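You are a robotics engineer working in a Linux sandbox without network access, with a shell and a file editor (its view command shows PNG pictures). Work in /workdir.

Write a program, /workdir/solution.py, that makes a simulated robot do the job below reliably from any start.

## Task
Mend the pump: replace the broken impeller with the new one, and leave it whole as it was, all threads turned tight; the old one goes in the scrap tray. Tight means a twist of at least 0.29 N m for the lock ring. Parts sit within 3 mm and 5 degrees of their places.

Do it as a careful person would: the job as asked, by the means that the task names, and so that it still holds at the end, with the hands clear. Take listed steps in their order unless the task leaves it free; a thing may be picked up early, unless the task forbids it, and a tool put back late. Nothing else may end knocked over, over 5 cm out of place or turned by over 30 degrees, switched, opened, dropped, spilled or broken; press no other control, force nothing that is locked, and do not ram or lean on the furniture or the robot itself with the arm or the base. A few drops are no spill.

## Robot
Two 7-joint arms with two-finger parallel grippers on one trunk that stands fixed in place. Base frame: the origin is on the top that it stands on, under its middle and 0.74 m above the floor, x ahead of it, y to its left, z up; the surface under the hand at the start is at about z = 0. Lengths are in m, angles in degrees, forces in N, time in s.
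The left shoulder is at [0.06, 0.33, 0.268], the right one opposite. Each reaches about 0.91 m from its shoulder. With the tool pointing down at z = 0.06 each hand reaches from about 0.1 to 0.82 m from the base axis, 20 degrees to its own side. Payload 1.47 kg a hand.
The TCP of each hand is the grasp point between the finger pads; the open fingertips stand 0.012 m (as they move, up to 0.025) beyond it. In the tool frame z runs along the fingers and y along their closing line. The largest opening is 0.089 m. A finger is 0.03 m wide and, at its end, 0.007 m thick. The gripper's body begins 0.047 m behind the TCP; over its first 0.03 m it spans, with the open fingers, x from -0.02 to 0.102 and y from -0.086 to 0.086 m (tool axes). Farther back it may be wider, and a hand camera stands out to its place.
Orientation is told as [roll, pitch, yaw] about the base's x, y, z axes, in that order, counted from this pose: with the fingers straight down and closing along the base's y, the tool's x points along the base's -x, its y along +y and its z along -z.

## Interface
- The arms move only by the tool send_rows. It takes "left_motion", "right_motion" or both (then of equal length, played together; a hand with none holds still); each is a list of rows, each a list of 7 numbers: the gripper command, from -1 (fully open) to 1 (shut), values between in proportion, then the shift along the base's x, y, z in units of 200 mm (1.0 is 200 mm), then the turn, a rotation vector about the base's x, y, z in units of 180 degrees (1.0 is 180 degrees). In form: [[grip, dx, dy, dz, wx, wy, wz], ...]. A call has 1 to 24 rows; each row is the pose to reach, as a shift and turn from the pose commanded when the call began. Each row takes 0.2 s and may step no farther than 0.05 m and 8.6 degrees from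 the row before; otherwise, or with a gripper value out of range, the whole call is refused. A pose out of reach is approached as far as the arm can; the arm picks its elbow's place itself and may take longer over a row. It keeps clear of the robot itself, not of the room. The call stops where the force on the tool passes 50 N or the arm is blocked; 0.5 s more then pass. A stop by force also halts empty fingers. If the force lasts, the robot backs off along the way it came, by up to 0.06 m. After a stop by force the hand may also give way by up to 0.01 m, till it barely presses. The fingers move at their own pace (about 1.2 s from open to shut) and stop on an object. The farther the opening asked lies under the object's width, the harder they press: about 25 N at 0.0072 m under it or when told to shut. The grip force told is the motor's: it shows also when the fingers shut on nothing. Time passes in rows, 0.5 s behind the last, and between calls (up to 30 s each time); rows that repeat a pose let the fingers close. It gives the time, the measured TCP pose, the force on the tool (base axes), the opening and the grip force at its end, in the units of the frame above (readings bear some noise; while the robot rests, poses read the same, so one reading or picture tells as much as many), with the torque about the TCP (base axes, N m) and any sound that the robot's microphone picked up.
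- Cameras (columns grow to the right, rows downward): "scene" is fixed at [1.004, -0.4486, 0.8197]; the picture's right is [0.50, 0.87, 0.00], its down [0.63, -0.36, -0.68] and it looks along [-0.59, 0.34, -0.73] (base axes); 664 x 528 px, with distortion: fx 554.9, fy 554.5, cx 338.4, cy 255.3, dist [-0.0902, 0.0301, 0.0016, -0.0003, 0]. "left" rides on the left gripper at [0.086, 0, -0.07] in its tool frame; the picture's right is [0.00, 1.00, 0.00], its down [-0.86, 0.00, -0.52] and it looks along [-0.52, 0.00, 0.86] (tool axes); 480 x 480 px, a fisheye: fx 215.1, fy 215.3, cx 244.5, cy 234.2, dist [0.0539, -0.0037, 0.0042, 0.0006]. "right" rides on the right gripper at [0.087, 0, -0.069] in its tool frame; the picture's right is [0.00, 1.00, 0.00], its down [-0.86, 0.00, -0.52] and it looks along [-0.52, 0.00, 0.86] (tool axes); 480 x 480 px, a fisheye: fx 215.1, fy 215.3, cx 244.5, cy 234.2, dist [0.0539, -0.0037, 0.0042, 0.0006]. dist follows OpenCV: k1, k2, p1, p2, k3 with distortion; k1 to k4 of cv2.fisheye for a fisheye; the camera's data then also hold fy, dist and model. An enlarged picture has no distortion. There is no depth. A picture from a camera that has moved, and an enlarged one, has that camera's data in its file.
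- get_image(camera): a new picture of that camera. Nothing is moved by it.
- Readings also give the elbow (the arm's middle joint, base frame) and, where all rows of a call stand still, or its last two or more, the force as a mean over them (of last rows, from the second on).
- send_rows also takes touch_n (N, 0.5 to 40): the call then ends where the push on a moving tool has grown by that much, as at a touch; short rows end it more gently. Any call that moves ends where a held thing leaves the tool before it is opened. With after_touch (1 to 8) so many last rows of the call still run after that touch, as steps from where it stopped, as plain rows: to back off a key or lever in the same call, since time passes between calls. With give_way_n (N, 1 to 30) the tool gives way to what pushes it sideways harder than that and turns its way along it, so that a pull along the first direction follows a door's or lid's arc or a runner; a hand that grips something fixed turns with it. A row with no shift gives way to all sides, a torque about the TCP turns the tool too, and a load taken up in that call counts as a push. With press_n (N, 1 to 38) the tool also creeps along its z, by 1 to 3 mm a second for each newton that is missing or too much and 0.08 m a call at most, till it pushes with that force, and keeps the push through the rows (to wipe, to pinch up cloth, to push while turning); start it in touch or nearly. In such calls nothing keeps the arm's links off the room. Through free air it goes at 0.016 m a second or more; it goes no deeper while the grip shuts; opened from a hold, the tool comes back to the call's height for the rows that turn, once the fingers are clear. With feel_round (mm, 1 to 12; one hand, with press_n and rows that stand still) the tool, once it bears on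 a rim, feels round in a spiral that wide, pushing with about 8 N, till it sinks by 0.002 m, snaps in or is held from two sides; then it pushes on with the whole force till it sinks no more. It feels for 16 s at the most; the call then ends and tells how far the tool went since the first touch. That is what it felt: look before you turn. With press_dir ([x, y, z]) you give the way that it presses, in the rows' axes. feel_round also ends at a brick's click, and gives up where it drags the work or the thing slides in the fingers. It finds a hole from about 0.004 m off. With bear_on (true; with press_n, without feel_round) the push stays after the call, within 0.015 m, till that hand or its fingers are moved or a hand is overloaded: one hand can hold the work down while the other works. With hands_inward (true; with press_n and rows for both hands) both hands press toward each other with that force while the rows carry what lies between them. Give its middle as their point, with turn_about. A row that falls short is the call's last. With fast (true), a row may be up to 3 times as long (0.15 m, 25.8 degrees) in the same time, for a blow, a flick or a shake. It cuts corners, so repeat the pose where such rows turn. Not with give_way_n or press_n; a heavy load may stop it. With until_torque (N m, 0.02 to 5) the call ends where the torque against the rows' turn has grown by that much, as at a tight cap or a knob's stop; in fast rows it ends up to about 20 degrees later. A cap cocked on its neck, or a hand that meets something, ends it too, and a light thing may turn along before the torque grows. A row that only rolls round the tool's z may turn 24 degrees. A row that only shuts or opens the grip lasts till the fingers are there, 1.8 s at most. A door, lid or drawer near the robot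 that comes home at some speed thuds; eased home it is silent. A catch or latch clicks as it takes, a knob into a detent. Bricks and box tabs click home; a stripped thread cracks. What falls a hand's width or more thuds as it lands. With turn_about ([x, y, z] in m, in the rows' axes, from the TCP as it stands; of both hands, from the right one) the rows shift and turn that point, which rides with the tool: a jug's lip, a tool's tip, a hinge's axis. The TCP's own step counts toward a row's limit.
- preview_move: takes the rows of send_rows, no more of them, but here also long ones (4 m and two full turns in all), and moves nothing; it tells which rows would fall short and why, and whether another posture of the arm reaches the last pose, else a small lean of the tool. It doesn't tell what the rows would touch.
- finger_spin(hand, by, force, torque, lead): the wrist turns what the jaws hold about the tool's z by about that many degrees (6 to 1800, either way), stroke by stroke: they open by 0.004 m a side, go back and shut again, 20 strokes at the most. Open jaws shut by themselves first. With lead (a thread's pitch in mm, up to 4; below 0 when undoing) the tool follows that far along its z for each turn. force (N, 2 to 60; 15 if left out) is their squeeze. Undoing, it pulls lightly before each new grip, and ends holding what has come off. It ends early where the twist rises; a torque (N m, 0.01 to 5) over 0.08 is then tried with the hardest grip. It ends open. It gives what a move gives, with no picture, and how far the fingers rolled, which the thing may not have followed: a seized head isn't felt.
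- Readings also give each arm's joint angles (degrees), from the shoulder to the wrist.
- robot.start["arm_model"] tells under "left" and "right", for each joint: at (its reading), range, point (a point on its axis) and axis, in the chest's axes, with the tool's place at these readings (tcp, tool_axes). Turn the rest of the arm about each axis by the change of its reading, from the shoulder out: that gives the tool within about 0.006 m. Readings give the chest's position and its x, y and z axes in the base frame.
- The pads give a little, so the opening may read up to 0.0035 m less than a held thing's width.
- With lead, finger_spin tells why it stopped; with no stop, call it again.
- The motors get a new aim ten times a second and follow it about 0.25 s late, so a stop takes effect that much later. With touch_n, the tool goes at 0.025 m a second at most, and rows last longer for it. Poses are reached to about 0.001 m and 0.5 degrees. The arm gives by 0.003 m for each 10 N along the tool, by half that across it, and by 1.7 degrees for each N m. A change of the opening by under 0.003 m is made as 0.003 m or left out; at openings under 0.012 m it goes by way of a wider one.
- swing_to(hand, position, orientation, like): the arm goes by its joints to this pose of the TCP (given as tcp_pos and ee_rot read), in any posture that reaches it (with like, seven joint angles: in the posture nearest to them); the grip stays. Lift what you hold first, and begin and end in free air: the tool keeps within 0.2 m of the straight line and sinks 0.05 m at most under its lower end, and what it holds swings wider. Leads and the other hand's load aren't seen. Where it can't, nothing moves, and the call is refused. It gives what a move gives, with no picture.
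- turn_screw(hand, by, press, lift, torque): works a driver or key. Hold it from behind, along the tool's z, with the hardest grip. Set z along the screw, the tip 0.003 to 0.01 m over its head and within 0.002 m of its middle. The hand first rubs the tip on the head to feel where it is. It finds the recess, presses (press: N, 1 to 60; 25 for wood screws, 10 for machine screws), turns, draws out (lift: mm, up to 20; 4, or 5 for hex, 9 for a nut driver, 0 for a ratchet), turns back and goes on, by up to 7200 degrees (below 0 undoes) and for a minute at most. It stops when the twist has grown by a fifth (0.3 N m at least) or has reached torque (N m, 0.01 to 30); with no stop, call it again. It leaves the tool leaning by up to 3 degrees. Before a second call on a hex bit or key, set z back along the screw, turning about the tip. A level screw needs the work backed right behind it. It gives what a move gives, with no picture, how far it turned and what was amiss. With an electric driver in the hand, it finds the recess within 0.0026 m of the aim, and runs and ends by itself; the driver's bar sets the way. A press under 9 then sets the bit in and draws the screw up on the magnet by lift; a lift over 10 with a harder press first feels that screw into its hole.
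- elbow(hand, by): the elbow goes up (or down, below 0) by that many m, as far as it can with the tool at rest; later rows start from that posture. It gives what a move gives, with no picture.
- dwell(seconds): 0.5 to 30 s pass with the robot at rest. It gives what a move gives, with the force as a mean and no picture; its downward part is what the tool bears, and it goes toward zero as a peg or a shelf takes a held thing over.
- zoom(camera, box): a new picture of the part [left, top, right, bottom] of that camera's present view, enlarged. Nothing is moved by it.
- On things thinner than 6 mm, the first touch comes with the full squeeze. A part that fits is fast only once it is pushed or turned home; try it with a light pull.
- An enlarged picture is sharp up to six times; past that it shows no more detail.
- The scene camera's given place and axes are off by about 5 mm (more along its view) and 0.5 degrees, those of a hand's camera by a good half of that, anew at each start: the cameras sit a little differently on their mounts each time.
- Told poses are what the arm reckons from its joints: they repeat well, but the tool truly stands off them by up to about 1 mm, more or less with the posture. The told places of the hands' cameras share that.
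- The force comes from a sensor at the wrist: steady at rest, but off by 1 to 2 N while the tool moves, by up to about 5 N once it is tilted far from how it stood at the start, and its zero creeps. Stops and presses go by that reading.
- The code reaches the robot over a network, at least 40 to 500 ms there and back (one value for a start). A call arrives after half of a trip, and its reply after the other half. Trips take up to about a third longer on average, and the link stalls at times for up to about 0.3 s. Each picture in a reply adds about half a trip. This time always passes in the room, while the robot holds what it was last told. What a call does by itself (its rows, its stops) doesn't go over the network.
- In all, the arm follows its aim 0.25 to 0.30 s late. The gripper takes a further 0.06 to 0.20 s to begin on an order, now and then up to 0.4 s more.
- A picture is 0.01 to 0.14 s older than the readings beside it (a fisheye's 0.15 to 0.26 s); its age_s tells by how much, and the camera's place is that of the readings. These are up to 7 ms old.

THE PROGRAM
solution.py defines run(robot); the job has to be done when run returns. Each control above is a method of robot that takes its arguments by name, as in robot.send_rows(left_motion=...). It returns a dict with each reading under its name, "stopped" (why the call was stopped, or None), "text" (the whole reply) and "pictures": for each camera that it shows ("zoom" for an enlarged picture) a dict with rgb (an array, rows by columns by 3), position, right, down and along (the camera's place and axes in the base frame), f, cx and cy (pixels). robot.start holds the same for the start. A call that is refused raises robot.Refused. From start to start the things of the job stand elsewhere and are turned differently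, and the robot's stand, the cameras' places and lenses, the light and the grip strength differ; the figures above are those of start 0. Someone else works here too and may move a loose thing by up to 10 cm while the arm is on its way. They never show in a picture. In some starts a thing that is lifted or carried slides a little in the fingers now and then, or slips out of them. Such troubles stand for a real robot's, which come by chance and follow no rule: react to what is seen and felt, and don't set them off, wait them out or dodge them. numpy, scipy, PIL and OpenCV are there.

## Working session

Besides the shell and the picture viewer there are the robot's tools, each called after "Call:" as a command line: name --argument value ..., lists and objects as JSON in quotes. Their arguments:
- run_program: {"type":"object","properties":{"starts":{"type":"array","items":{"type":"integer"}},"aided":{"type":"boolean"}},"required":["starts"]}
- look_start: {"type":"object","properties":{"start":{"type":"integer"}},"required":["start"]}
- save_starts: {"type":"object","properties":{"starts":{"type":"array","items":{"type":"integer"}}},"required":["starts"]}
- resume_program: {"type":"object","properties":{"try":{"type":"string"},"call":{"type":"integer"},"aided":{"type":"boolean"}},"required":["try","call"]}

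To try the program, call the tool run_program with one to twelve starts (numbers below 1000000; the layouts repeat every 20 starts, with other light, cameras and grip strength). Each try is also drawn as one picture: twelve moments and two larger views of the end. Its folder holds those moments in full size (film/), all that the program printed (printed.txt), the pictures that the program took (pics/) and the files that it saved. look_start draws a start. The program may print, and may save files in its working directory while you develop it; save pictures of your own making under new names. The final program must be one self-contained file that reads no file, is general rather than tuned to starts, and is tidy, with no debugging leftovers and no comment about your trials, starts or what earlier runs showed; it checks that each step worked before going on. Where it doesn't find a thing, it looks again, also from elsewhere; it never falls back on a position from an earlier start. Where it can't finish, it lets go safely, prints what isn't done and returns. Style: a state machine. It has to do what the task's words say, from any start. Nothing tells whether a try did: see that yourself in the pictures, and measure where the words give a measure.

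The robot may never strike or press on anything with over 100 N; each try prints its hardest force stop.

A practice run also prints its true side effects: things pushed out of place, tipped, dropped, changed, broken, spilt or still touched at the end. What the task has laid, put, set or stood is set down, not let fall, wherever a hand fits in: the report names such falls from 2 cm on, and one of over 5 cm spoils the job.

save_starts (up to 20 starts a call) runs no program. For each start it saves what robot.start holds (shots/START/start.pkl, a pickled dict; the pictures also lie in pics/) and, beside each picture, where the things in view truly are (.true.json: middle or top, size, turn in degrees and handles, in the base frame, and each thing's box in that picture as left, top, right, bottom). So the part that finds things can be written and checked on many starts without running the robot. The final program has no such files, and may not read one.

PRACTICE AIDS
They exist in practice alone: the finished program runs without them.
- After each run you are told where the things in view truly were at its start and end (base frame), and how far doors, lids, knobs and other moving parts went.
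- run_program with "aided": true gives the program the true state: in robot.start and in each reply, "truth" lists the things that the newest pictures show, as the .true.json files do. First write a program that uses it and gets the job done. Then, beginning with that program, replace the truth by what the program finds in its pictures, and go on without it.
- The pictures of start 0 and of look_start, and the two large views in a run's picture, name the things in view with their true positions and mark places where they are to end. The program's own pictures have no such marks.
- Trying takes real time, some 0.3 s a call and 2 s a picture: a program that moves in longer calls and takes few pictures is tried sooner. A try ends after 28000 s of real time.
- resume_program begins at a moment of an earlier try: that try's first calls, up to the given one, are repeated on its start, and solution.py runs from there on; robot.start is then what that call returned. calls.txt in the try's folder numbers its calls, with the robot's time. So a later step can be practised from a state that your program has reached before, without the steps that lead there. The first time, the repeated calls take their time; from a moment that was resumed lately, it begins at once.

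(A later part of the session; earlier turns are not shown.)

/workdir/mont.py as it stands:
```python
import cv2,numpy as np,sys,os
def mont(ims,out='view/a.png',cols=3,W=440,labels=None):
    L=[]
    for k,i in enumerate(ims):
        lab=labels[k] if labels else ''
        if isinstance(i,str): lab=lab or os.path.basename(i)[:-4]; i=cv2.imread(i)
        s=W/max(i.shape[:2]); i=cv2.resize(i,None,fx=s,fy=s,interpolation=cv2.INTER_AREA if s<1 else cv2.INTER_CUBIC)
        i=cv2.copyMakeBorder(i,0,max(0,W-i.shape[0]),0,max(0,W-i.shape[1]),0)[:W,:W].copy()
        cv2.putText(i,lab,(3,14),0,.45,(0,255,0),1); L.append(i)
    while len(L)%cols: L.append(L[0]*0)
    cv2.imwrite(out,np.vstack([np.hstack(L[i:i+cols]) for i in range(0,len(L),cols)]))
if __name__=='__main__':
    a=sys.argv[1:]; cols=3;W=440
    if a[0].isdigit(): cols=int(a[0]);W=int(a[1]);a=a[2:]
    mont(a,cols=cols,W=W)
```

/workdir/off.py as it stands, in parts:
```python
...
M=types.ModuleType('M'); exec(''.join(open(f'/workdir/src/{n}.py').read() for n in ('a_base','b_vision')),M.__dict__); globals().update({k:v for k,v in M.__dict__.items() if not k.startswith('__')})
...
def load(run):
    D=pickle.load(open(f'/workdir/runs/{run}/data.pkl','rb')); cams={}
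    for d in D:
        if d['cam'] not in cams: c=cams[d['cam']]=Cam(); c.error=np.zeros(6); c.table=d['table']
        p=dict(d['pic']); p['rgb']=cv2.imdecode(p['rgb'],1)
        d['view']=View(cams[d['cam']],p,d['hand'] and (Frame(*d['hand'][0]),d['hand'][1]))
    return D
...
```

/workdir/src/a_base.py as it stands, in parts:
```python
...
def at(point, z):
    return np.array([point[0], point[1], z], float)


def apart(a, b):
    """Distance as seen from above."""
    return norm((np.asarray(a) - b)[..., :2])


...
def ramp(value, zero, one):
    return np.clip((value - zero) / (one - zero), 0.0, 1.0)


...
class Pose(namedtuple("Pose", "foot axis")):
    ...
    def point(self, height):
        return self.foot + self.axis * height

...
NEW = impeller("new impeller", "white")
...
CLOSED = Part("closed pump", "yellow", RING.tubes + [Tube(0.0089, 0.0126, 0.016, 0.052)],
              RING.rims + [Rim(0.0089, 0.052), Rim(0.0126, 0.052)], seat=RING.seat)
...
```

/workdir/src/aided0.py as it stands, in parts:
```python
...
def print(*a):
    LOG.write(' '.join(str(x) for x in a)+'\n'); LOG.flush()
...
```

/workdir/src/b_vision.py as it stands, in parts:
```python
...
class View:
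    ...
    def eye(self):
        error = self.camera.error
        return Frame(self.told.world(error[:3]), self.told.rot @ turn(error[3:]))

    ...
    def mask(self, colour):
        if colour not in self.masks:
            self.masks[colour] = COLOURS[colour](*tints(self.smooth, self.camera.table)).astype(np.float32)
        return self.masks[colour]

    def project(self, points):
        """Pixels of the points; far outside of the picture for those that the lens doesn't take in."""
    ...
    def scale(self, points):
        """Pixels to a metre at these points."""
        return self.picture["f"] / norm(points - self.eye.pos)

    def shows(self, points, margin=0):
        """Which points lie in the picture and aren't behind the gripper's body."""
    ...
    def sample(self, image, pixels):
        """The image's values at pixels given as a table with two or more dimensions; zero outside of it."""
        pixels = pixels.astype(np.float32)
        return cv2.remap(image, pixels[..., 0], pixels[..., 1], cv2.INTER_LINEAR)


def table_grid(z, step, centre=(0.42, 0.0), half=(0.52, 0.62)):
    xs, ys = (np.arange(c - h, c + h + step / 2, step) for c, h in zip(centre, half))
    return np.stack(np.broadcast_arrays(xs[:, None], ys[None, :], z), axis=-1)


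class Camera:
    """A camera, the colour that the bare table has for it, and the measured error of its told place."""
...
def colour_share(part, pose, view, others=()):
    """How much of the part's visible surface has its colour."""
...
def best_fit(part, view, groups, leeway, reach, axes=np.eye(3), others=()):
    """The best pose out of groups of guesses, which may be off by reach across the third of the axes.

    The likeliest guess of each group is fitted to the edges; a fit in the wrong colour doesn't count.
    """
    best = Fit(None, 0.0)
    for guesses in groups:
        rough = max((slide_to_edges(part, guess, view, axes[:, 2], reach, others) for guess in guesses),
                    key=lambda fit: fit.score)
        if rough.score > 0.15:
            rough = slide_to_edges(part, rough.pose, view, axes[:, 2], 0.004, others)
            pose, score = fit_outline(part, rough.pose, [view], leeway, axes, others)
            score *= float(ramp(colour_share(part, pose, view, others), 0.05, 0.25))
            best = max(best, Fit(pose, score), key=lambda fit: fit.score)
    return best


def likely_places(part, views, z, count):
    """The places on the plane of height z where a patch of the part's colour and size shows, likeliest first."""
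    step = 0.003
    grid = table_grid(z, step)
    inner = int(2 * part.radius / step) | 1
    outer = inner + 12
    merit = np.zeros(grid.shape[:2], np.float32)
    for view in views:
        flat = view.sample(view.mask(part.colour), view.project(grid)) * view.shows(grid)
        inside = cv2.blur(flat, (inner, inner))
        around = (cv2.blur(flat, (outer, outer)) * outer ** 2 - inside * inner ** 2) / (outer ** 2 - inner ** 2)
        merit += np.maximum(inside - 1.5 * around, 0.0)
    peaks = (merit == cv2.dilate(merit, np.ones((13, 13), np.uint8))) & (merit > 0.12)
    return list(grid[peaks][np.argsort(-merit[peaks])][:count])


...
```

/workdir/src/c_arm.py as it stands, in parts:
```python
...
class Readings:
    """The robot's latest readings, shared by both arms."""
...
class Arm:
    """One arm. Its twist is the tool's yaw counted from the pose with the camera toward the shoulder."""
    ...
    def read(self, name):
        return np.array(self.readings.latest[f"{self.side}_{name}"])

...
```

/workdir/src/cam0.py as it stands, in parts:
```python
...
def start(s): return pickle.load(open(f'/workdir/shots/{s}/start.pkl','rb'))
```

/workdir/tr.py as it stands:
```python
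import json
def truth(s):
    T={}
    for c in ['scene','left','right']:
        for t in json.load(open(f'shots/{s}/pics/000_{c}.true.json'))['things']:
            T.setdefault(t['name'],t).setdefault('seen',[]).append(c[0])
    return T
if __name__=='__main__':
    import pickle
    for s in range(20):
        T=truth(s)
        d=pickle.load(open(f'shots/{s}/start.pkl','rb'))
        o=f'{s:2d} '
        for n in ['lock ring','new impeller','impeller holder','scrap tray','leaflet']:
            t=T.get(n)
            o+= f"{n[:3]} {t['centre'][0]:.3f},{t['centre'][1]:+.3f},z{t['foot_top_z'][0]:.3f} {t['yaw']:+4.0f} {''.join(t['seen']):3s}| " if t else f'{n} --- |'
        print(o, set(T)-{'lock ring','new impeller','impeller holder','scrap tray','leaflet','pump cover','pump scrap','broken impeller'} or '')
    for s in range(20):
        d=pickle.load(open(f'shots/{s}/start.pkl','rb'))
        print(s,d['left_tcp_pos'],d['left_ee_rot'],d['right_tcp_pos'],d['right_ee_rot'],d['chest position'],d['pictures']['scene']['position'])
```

View /workdir/view/a.png

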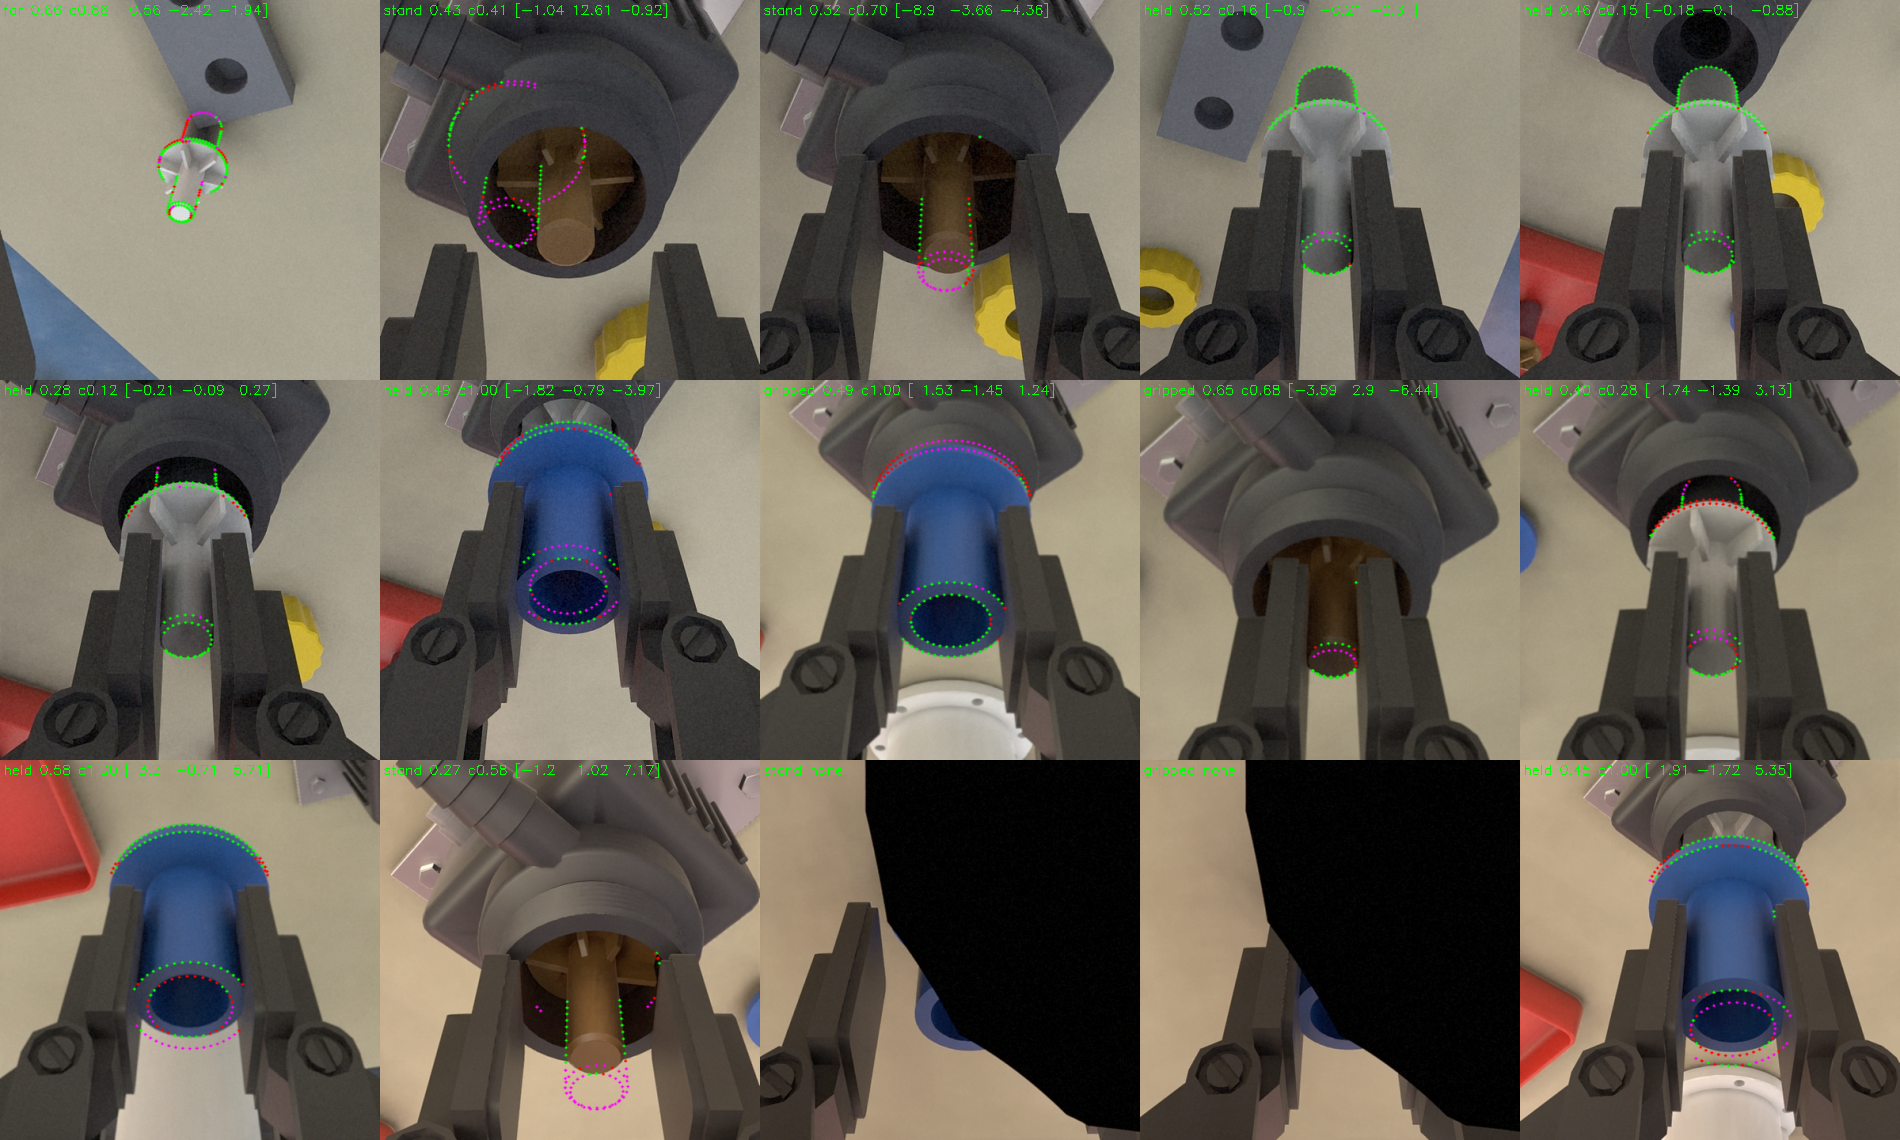

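```bash
cd /workdir && cat > /tmp/t2.py <<'E'
import sys; sys.path.insert(0,'/workdir')
from off import *
D=load('017_start8'); ims=[]
for i,d in enumerate(D):
    if d['name']=='pump cover': print(i,d['tag'],d['view'].hand[0].pos*1000,d['view'].told.pos*1000,d['truth']['centre'],d['truth']['tilt'],(d['view'].picture['rgb'].max(-1)<8).mean().round(2))
E
python3 /tmp/t2.py; ls runs/017_start8/film; grep -n "" runs/017_start8/calls.txt | sed -n '165,200p' | tr '\n' ';'; python3 mont.py 3 620 runs/017_start8/film/*{08,09,10}*.png
```

```text
17 stand [274.6 100.3 190.2] [333.8  38.2 260. ] [0.275, 0.1, 0.108] 0 0.0
18 stand [274.5 100.3 166.4] [334.   38.3 236.2] [0.275, 0.1, 0.108] 0 0.0
19 stand [274.9 100.2 131.1] [334.3  38.2 201.1] [0.275, 0.1, 0.108] 0 0.0
20 gripped [274.9 100.2 131.1] [334.3  38.2 201. ] [0.275, 0.1, 0.108] 0 0.0
21 held [274.4 100.  189.8] [333.9  37.9 259.5] [0.275, 0.1, 0.167] 0 0.0
22 held [144.5 100.2 190. ] [175.4  20.6 259.8] [0.145, 0.1, 0.167] 0 0.0
23 held [144.9  99.9  71. ] [175.6  20.3 140.8] [0.145, 0.1, 0.048] 0 0.0
24 after [144.3 100.  190.6] [175.3  20.4 260.1] [0.145, 0.1, 0.023] 0 0.0
42 stand [144.8 100.2 190. ] [175.4  20.1 259.4] [0.145, 0.1, 0.023] 0 0.0
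43 stand [145.  100.4  81.3] [175.3  20.3 151. ] [0.065, 0.097, 0.023] 0 0.0
44 stand [ 64.6  97.2 189.9] [ 66.8  12.1 259.3] [0.065, 0.097, 0.023] 0 0.0
45 stand [64.7 97.1 81.3] [ 67.3  12.1 150.7] [0.065, 0.097, 0.023] 0 0.0
46 stand [65.  97.2 46.4] [ 67.3  12.2 116.3] [0.065, 0.097, 0.023] 0 0.54
47 gripped [65.  97.1 46.4] [ 67.3  12.1 116.3] [0.065, 0.097, 0.023] 0 0.54
48 held [ 65.   97.6 189.7] [ 67.4  12.2 259.3] [0.065, 0.097, 0.166] 0 0.0
49 held [275.2 100.2 190.2] [334.2  37.9 260.1] [0.276, 0.1, 0.167] 0 0.0
50 held [274.9 100.5 156.1] [334.1  38.3 226. ] [0.276, 0.1, 0.133] 0 0.0
51 after [274.6 100.3 190. ] [333.6  37.7 259.9] [0.272, 0.1, 0.111] 9 0.0
00_0s.png
01_18s.png
02_42s.png
03_63s.png
04_91s.png
05_127s.png
06_151s.png
07_191s.png
08_225s.png
09_265s.png
10_331s.png
11_385s.png
165:165 281.3 s send_rows;166:166 281.7 s zoom;167:167 283.7 s send_rows;168:168 285.1 s send_rows;169:169 285.4 s zoom;170:170 288.5 s send_rows;171:171 290.2 s send_rows;172:172 291.9 s send_rows;173:173 293.2 s send_rows;174:174 293.6 s zoom;175:175 295.5 s send_rows;176:176 297.6 s send_rows;177:177 298.9 s send_rows;178:178 299.3 s zoom;179:179 301.4 s send_rows;180:180 302.7 s send_rows;181:181 303.1 s zoom;182:182 305.2 s send_rows;183:183 306.9 s send_rows;184:184 308.2 s send_rows;185:185 308.6 s zoom;186:186 310.6 s send_rows;187:187 311.9 s send_rows;188:188 312.3 s zoom;189:189 314.0 s send_rows;190:190 315.3 s send_rows;191:191 315.7 s zoom;192:192 317.8 s send_rows;193:193 319.1 s send_rows;194:194 319.5 s zoom;195:195 321.8 s send_rows;196:196 323.6 s send_rows;197:197 325.7 s send_rows;198:198 327.1 s send_rows;199:199 327.4 s zoom;200:200 330.9 s send_rows;
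```

View /workdir/runs/017_start8/film.png

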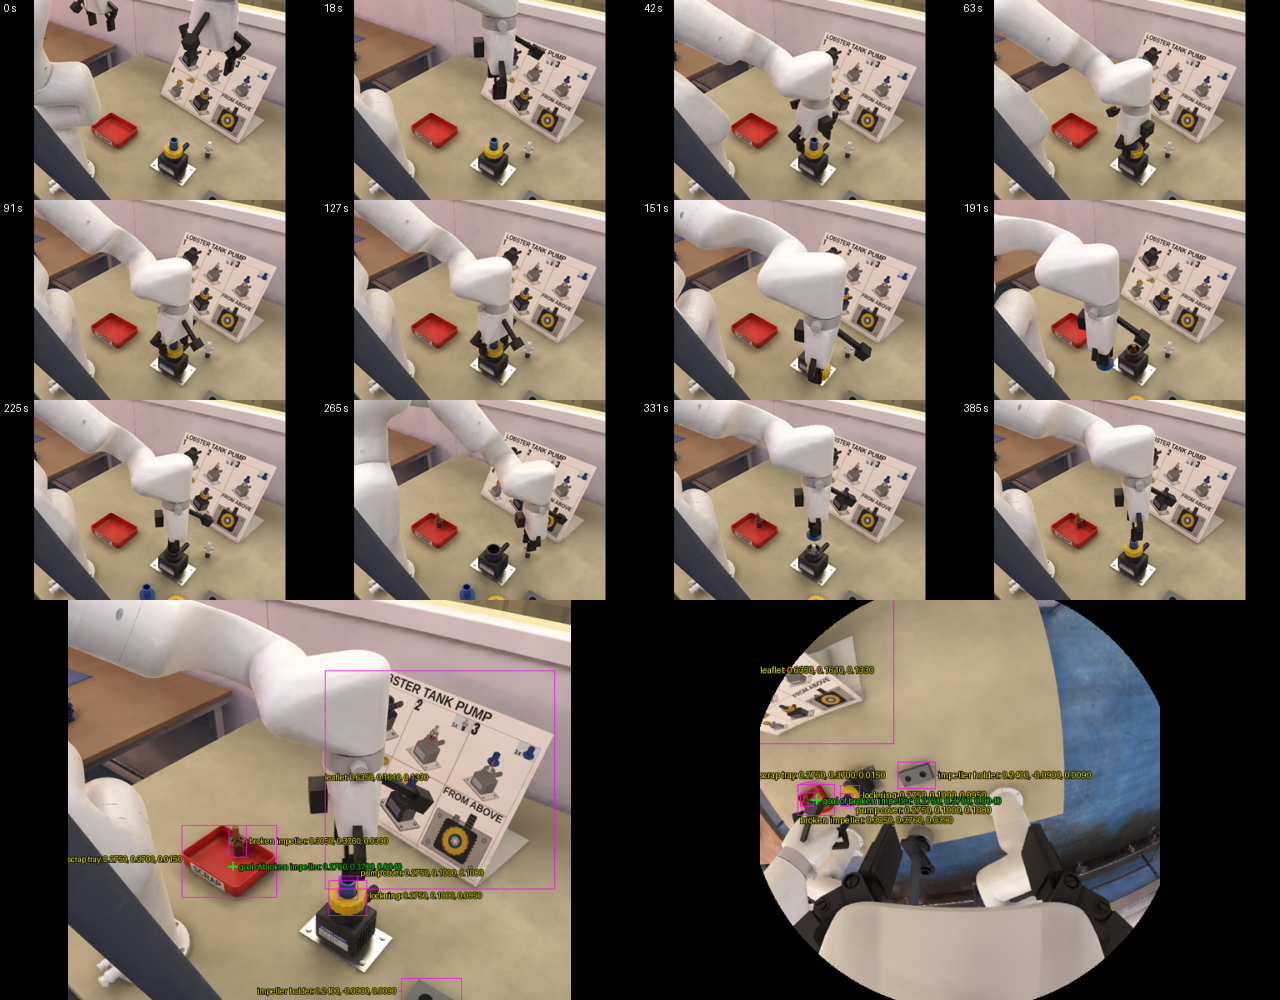

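```bash
cd /workdir && python3 - <<'E'
s=open('src/b_vision.py').read()
s=s.replace("ramp(colour_share(part, pose, view, others), 0.05, 0.25)","ramp(colour_share(part, pose, view, others), 0.02, 0.1)")
s=s.replace('''def likely_places(part, views, z, count):
    """The places on the plane of height z where a patch of the part's colour and size shows, likeliest first."""
    step = 0.003
    grid = table_grid(z, step)
    inner = int(2 * part.radius / step) | 1
    outer = inner + 12
    merit = np.zeros(grid.shape[:2], np.float32)
    for view in views:
        flat = view.sample(view.mask(part.colour), view.project(grid)) * view.shows(grid)
        inside = cv2.blur(flat, (inner, inner))
        around = (cv2.blur(flat, (outer, outer)) * outer ** 2 - inside * inner ** 2) / (outer ** 2 - inner ** 2)
        merit += np.maximum(inside - 1.5 * around, 0.0)
    peaks = (merit == cv2.dilate(merit, np.ones((13, 13), np.uint8))) & (merit > 0.12)
''','''def likely_places(part, view, z, count):
    """The places on the plane of height z where a patch of the part's colour and size shows, likeliest first."""
    step = 0.003
    grid = table_grid(z, step)
    inner = int(2 * part.radius / step) | 1
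    outer = inner + 12
    flat = view.from_above(part.colour, grid)
    inside = cv2.blur(flat, (inner, inner))
    around = (cv2.blur(flat, (outer, outer)) * outer ** 2 - inside * inner ** 2) / (outer ** 2 - inner ** 2)
    paper = cv2.blur(view.from_above("white", grid), (3 * outer, 3 * outer))
    merit = (inside - 1.2 * around) * ramp(paper, 0.7, 0.1)
    peaks = (merit == cv2.dilate(merit, np.ones((13, 13), np.uint8))) & (merit > 0.05)
''')
s=s.replace('''        return cv2.remap(image, pixels[..., 0], pixels[..., 1], cv2.INTER_LINEAR)
''','''        return cv2.remap(image, pixels[..., 0], pixels[..., 1], cv2.INTER_LINEAR)

    def from_above(self, colour, grid):
        """Where the colour shows on a grid of points."""
        return self.sample(self.mask(colour), self.project(grid)) * self.shows(grid)
''')
s+='''

class Tray:
    """The outline of the scrap tray's rim."""

    HEIGHT, FLOOR, AREA = 0.03, 0.004, 0.0165

    def __init__(self, corners):
        self.corners = corners
        self.centre = at(cv2.minAreaRect(corners)[0], 0.0)

    @classmethod
    def seen_in(cls, view):
        step = 0.003
        grid = table_grid(cls.HEIGHT, step)
        red = (view.from_above("red", grid) > 0.5).astype(np.uint8)
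        count, labels = cv2.connectedComponents(cv2.dilate(red, np.ones((15, 15), np.uint8)))
        patches = sorted((grid[(labels == label) & (red > 0)] for label in range(1, count)), key=len, reverse=True)
        for patch in patches:
            corners = cv2.convexHull(patch[:, :2].astype(np.float32))
            if len(patch) * step ** 2 > 0.35 * cls.AREA and 0.6 < cv2.contourArea(corners) / cls.AREA < 1.7:
                return cls(corners)
        return None

    def depth(self, point):
        """How far inside the rim the point lies."""
        return cv2.pointPolygonTest(self.corners, (float(point[0]), float(point[1])), True)


class Room:
    """Free space: whatever some picture shows in front of bare table is empty."""

    def __init__(self):
        self.views = []

    def add(self, view):
        bare = np.pad(cv2.medianBlur(view.mask("table").astype(np.uint8), 5), 1)
        self.views.append((view, cv2.distanceTransform(bare, cv2.DIST_L2, 3)[1:-1, 1:-1].copy()))

    def clearance(self, points):
        """For a table of points, a distance within which nothing stands."""
        return np.max([view.sample(free, view.project(points)) * view.shows(points) / view.scale(points)
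                       for view, free in self.views], axis=0)
'''
open('src/b_vision.py','w').write(s)
E
cat > /tmp/t4.py <<'E'
import sys; sys.path.insert(0,'/workdir'); sys.path.insert(0,'/workdir/src')
import off; from off import *
exec(open('/workdir/src/c_arm.py').read(),M.__dict__)
from tr import truth
ims=[]
for s in range(20):
    class Rb: start=pickle.load(open(f'/workdir/shots/{s}/start.pkl','rb'))
    R=M.Readings(Rb); cams=[M.Arm(R,k).camera for k in('left','right')]+[M.Camera(Rb,'scene')]; T=truth(s); o=f'{s:2d} '
    for c in cams:
        def rank(part,name,z,z0):
            L=likely_places(part,c.first,z,8); p=at(T[name]['centre'],z0); e=c.first.eye.pos; p=e+(p-e)*(z-e[2])/(z0-e[2])
            return next((str(i) for i,q in enumerate(L) if apart(q,p)<.025),'-' if c.first.shows(p) else 'o')+f'/{len(L)}'
        t=Tray.seen_in(c.first); tc=np.array(T['pump scrap']['top']) if 'pump scrap' in T else None
        o+=f"| {c.table.astype(int)} p{rank(CLOSED,'lock ring',.095,.095)} n{rank(NEW,'new impeller',.04,.04)} t{'-' if t is None else '?' if tc is None else int(apart(t.centre,tc)*1000)} "
    print(o)
    room=Room(); [room.add(c.first) for c in cams[:2]]
    g=table_grid(0,.004); cl=room.clearance(g); ims.append(cv2.applyColorMap((np.clip(cl/.12,0,1)**.6*255).astype(np.uint8)[::-1,::-1],cv2.COLORMAP_VIRIDIS))
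mont(ims,cols=5,W=311,labels=[str(i) for i in range(20)])
E
python3 /tmp/t4.py
```

```text
 0 | [145 132 108] p0/1 n2/8 t4 | [159 150 128] p-/1 n0/8 t11 | [145 137 115] p0/2 n0/8 t7 
 1 | [174 155 126] p0/2 n0/8 t21 | [160 133 102] p0/2 n0/8 t19 | [145 131 100] p0/2 n0/8 t12 
 2 | [163 143 119] p0/3 n0/8 t4 | [143 130 109] p0/2 no/8 t13 | [145 131 107] p0/2 n0/8 t7 
 3 | [140 130 100] p0/1 n0/8 t4 | [174 155 118] p0/2 n0/8 t13 | [158 141 108] p-/2 n0/8 t41 
 4 | [162 141 106] p0/2 n0/8 t0 | [142 131 102] p0/2 n0/8 t11 | [162 148 115] p-/3 n0/8 t10 
 5 | [154 131  98] p0/2 n0/8 t2 | [170 135  99] p0/2 n0/8 t13 | [135 120  95] p0/2 n2/8 t3 
 6 | [161 142 118] p0/1 n0/8 t5 | [186 176 155] p0/1 n1/8 t4 | [169 152 129] p-/2 n0/8 t34 
 7 | [159 154 128] p0/3 n0/8 t16 | [124 118  94] p0/2 n0/8 t25 | [152 144 116] p0/2 n0/8 t6 
 8 | [186 158 120] p0/2 n0/8 t4 | [166 151 119] p0/2 n0/8 t13 | [207 189 150] p0/2 n0/8 t8 
 9 | [139 128 105] p0/1 n0/8 t3 | [160 142 111] p0/3 n0/8 t8 | [125 108  86] p-/2 n1/8 t29 
10 | [147 131  99] p0/1 no/8 t3 | [116 101  74] p0/2 no/8 t12 | [141 125  94] p0/2 n0/8 t8 
11 | [133 124  97] p0/2 n0/8 t2 | [143 129 100] p0/5 n0/8 t9 | [126 115  90] p0/2 n4/8 t26 
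12 | [161 138 109] p0/1 n0/8 t5 | [159 140 109] p0/2 n0/8 t2 | [163 141 111] p0/2 n0/8 t26 
13 | [142 131 103] po/2 n0/8 t6 | [186 161 122] p0/2 n0/8 t10 | [183 163 133] p0/1 n-/8 t- 
14 | [162 144 110] p0/2 n3/8 t4 | [178 160 124] p0/2 n0/8 t15 | [177 158 130] p0/2 n0/8 t17 
15 | [169 150 123] p0/3 no/8 t2 | [195 180 153] p0/4 n6/8 t12 | [170 150 121] p0/2 n7/8 t14 
16 | [173 156 122] p0/2 n1/8 t12 | [161 135 103] p0/2 n0/8 t10 | [159 140 107] p0/2 n0/8 t14 
17 | [140 134 111] p0/4 no/8 t4 | [149 135 110] p0/2 n5/8 t10 | [120 110  89] p0/1 n1/8 t11 
18 | [144 133 111] p-/1 no/8 t10 | [125 110  89] p0/2 no/8 t10 | [136 124 102] p0/2 n2/8 t8 
19 | [158 142 112] p0/2 n0/8 t4 | [149 133 104] p0/2 n0/8 t12 | [134 115  89] p0/2 n0/8 t10 
```

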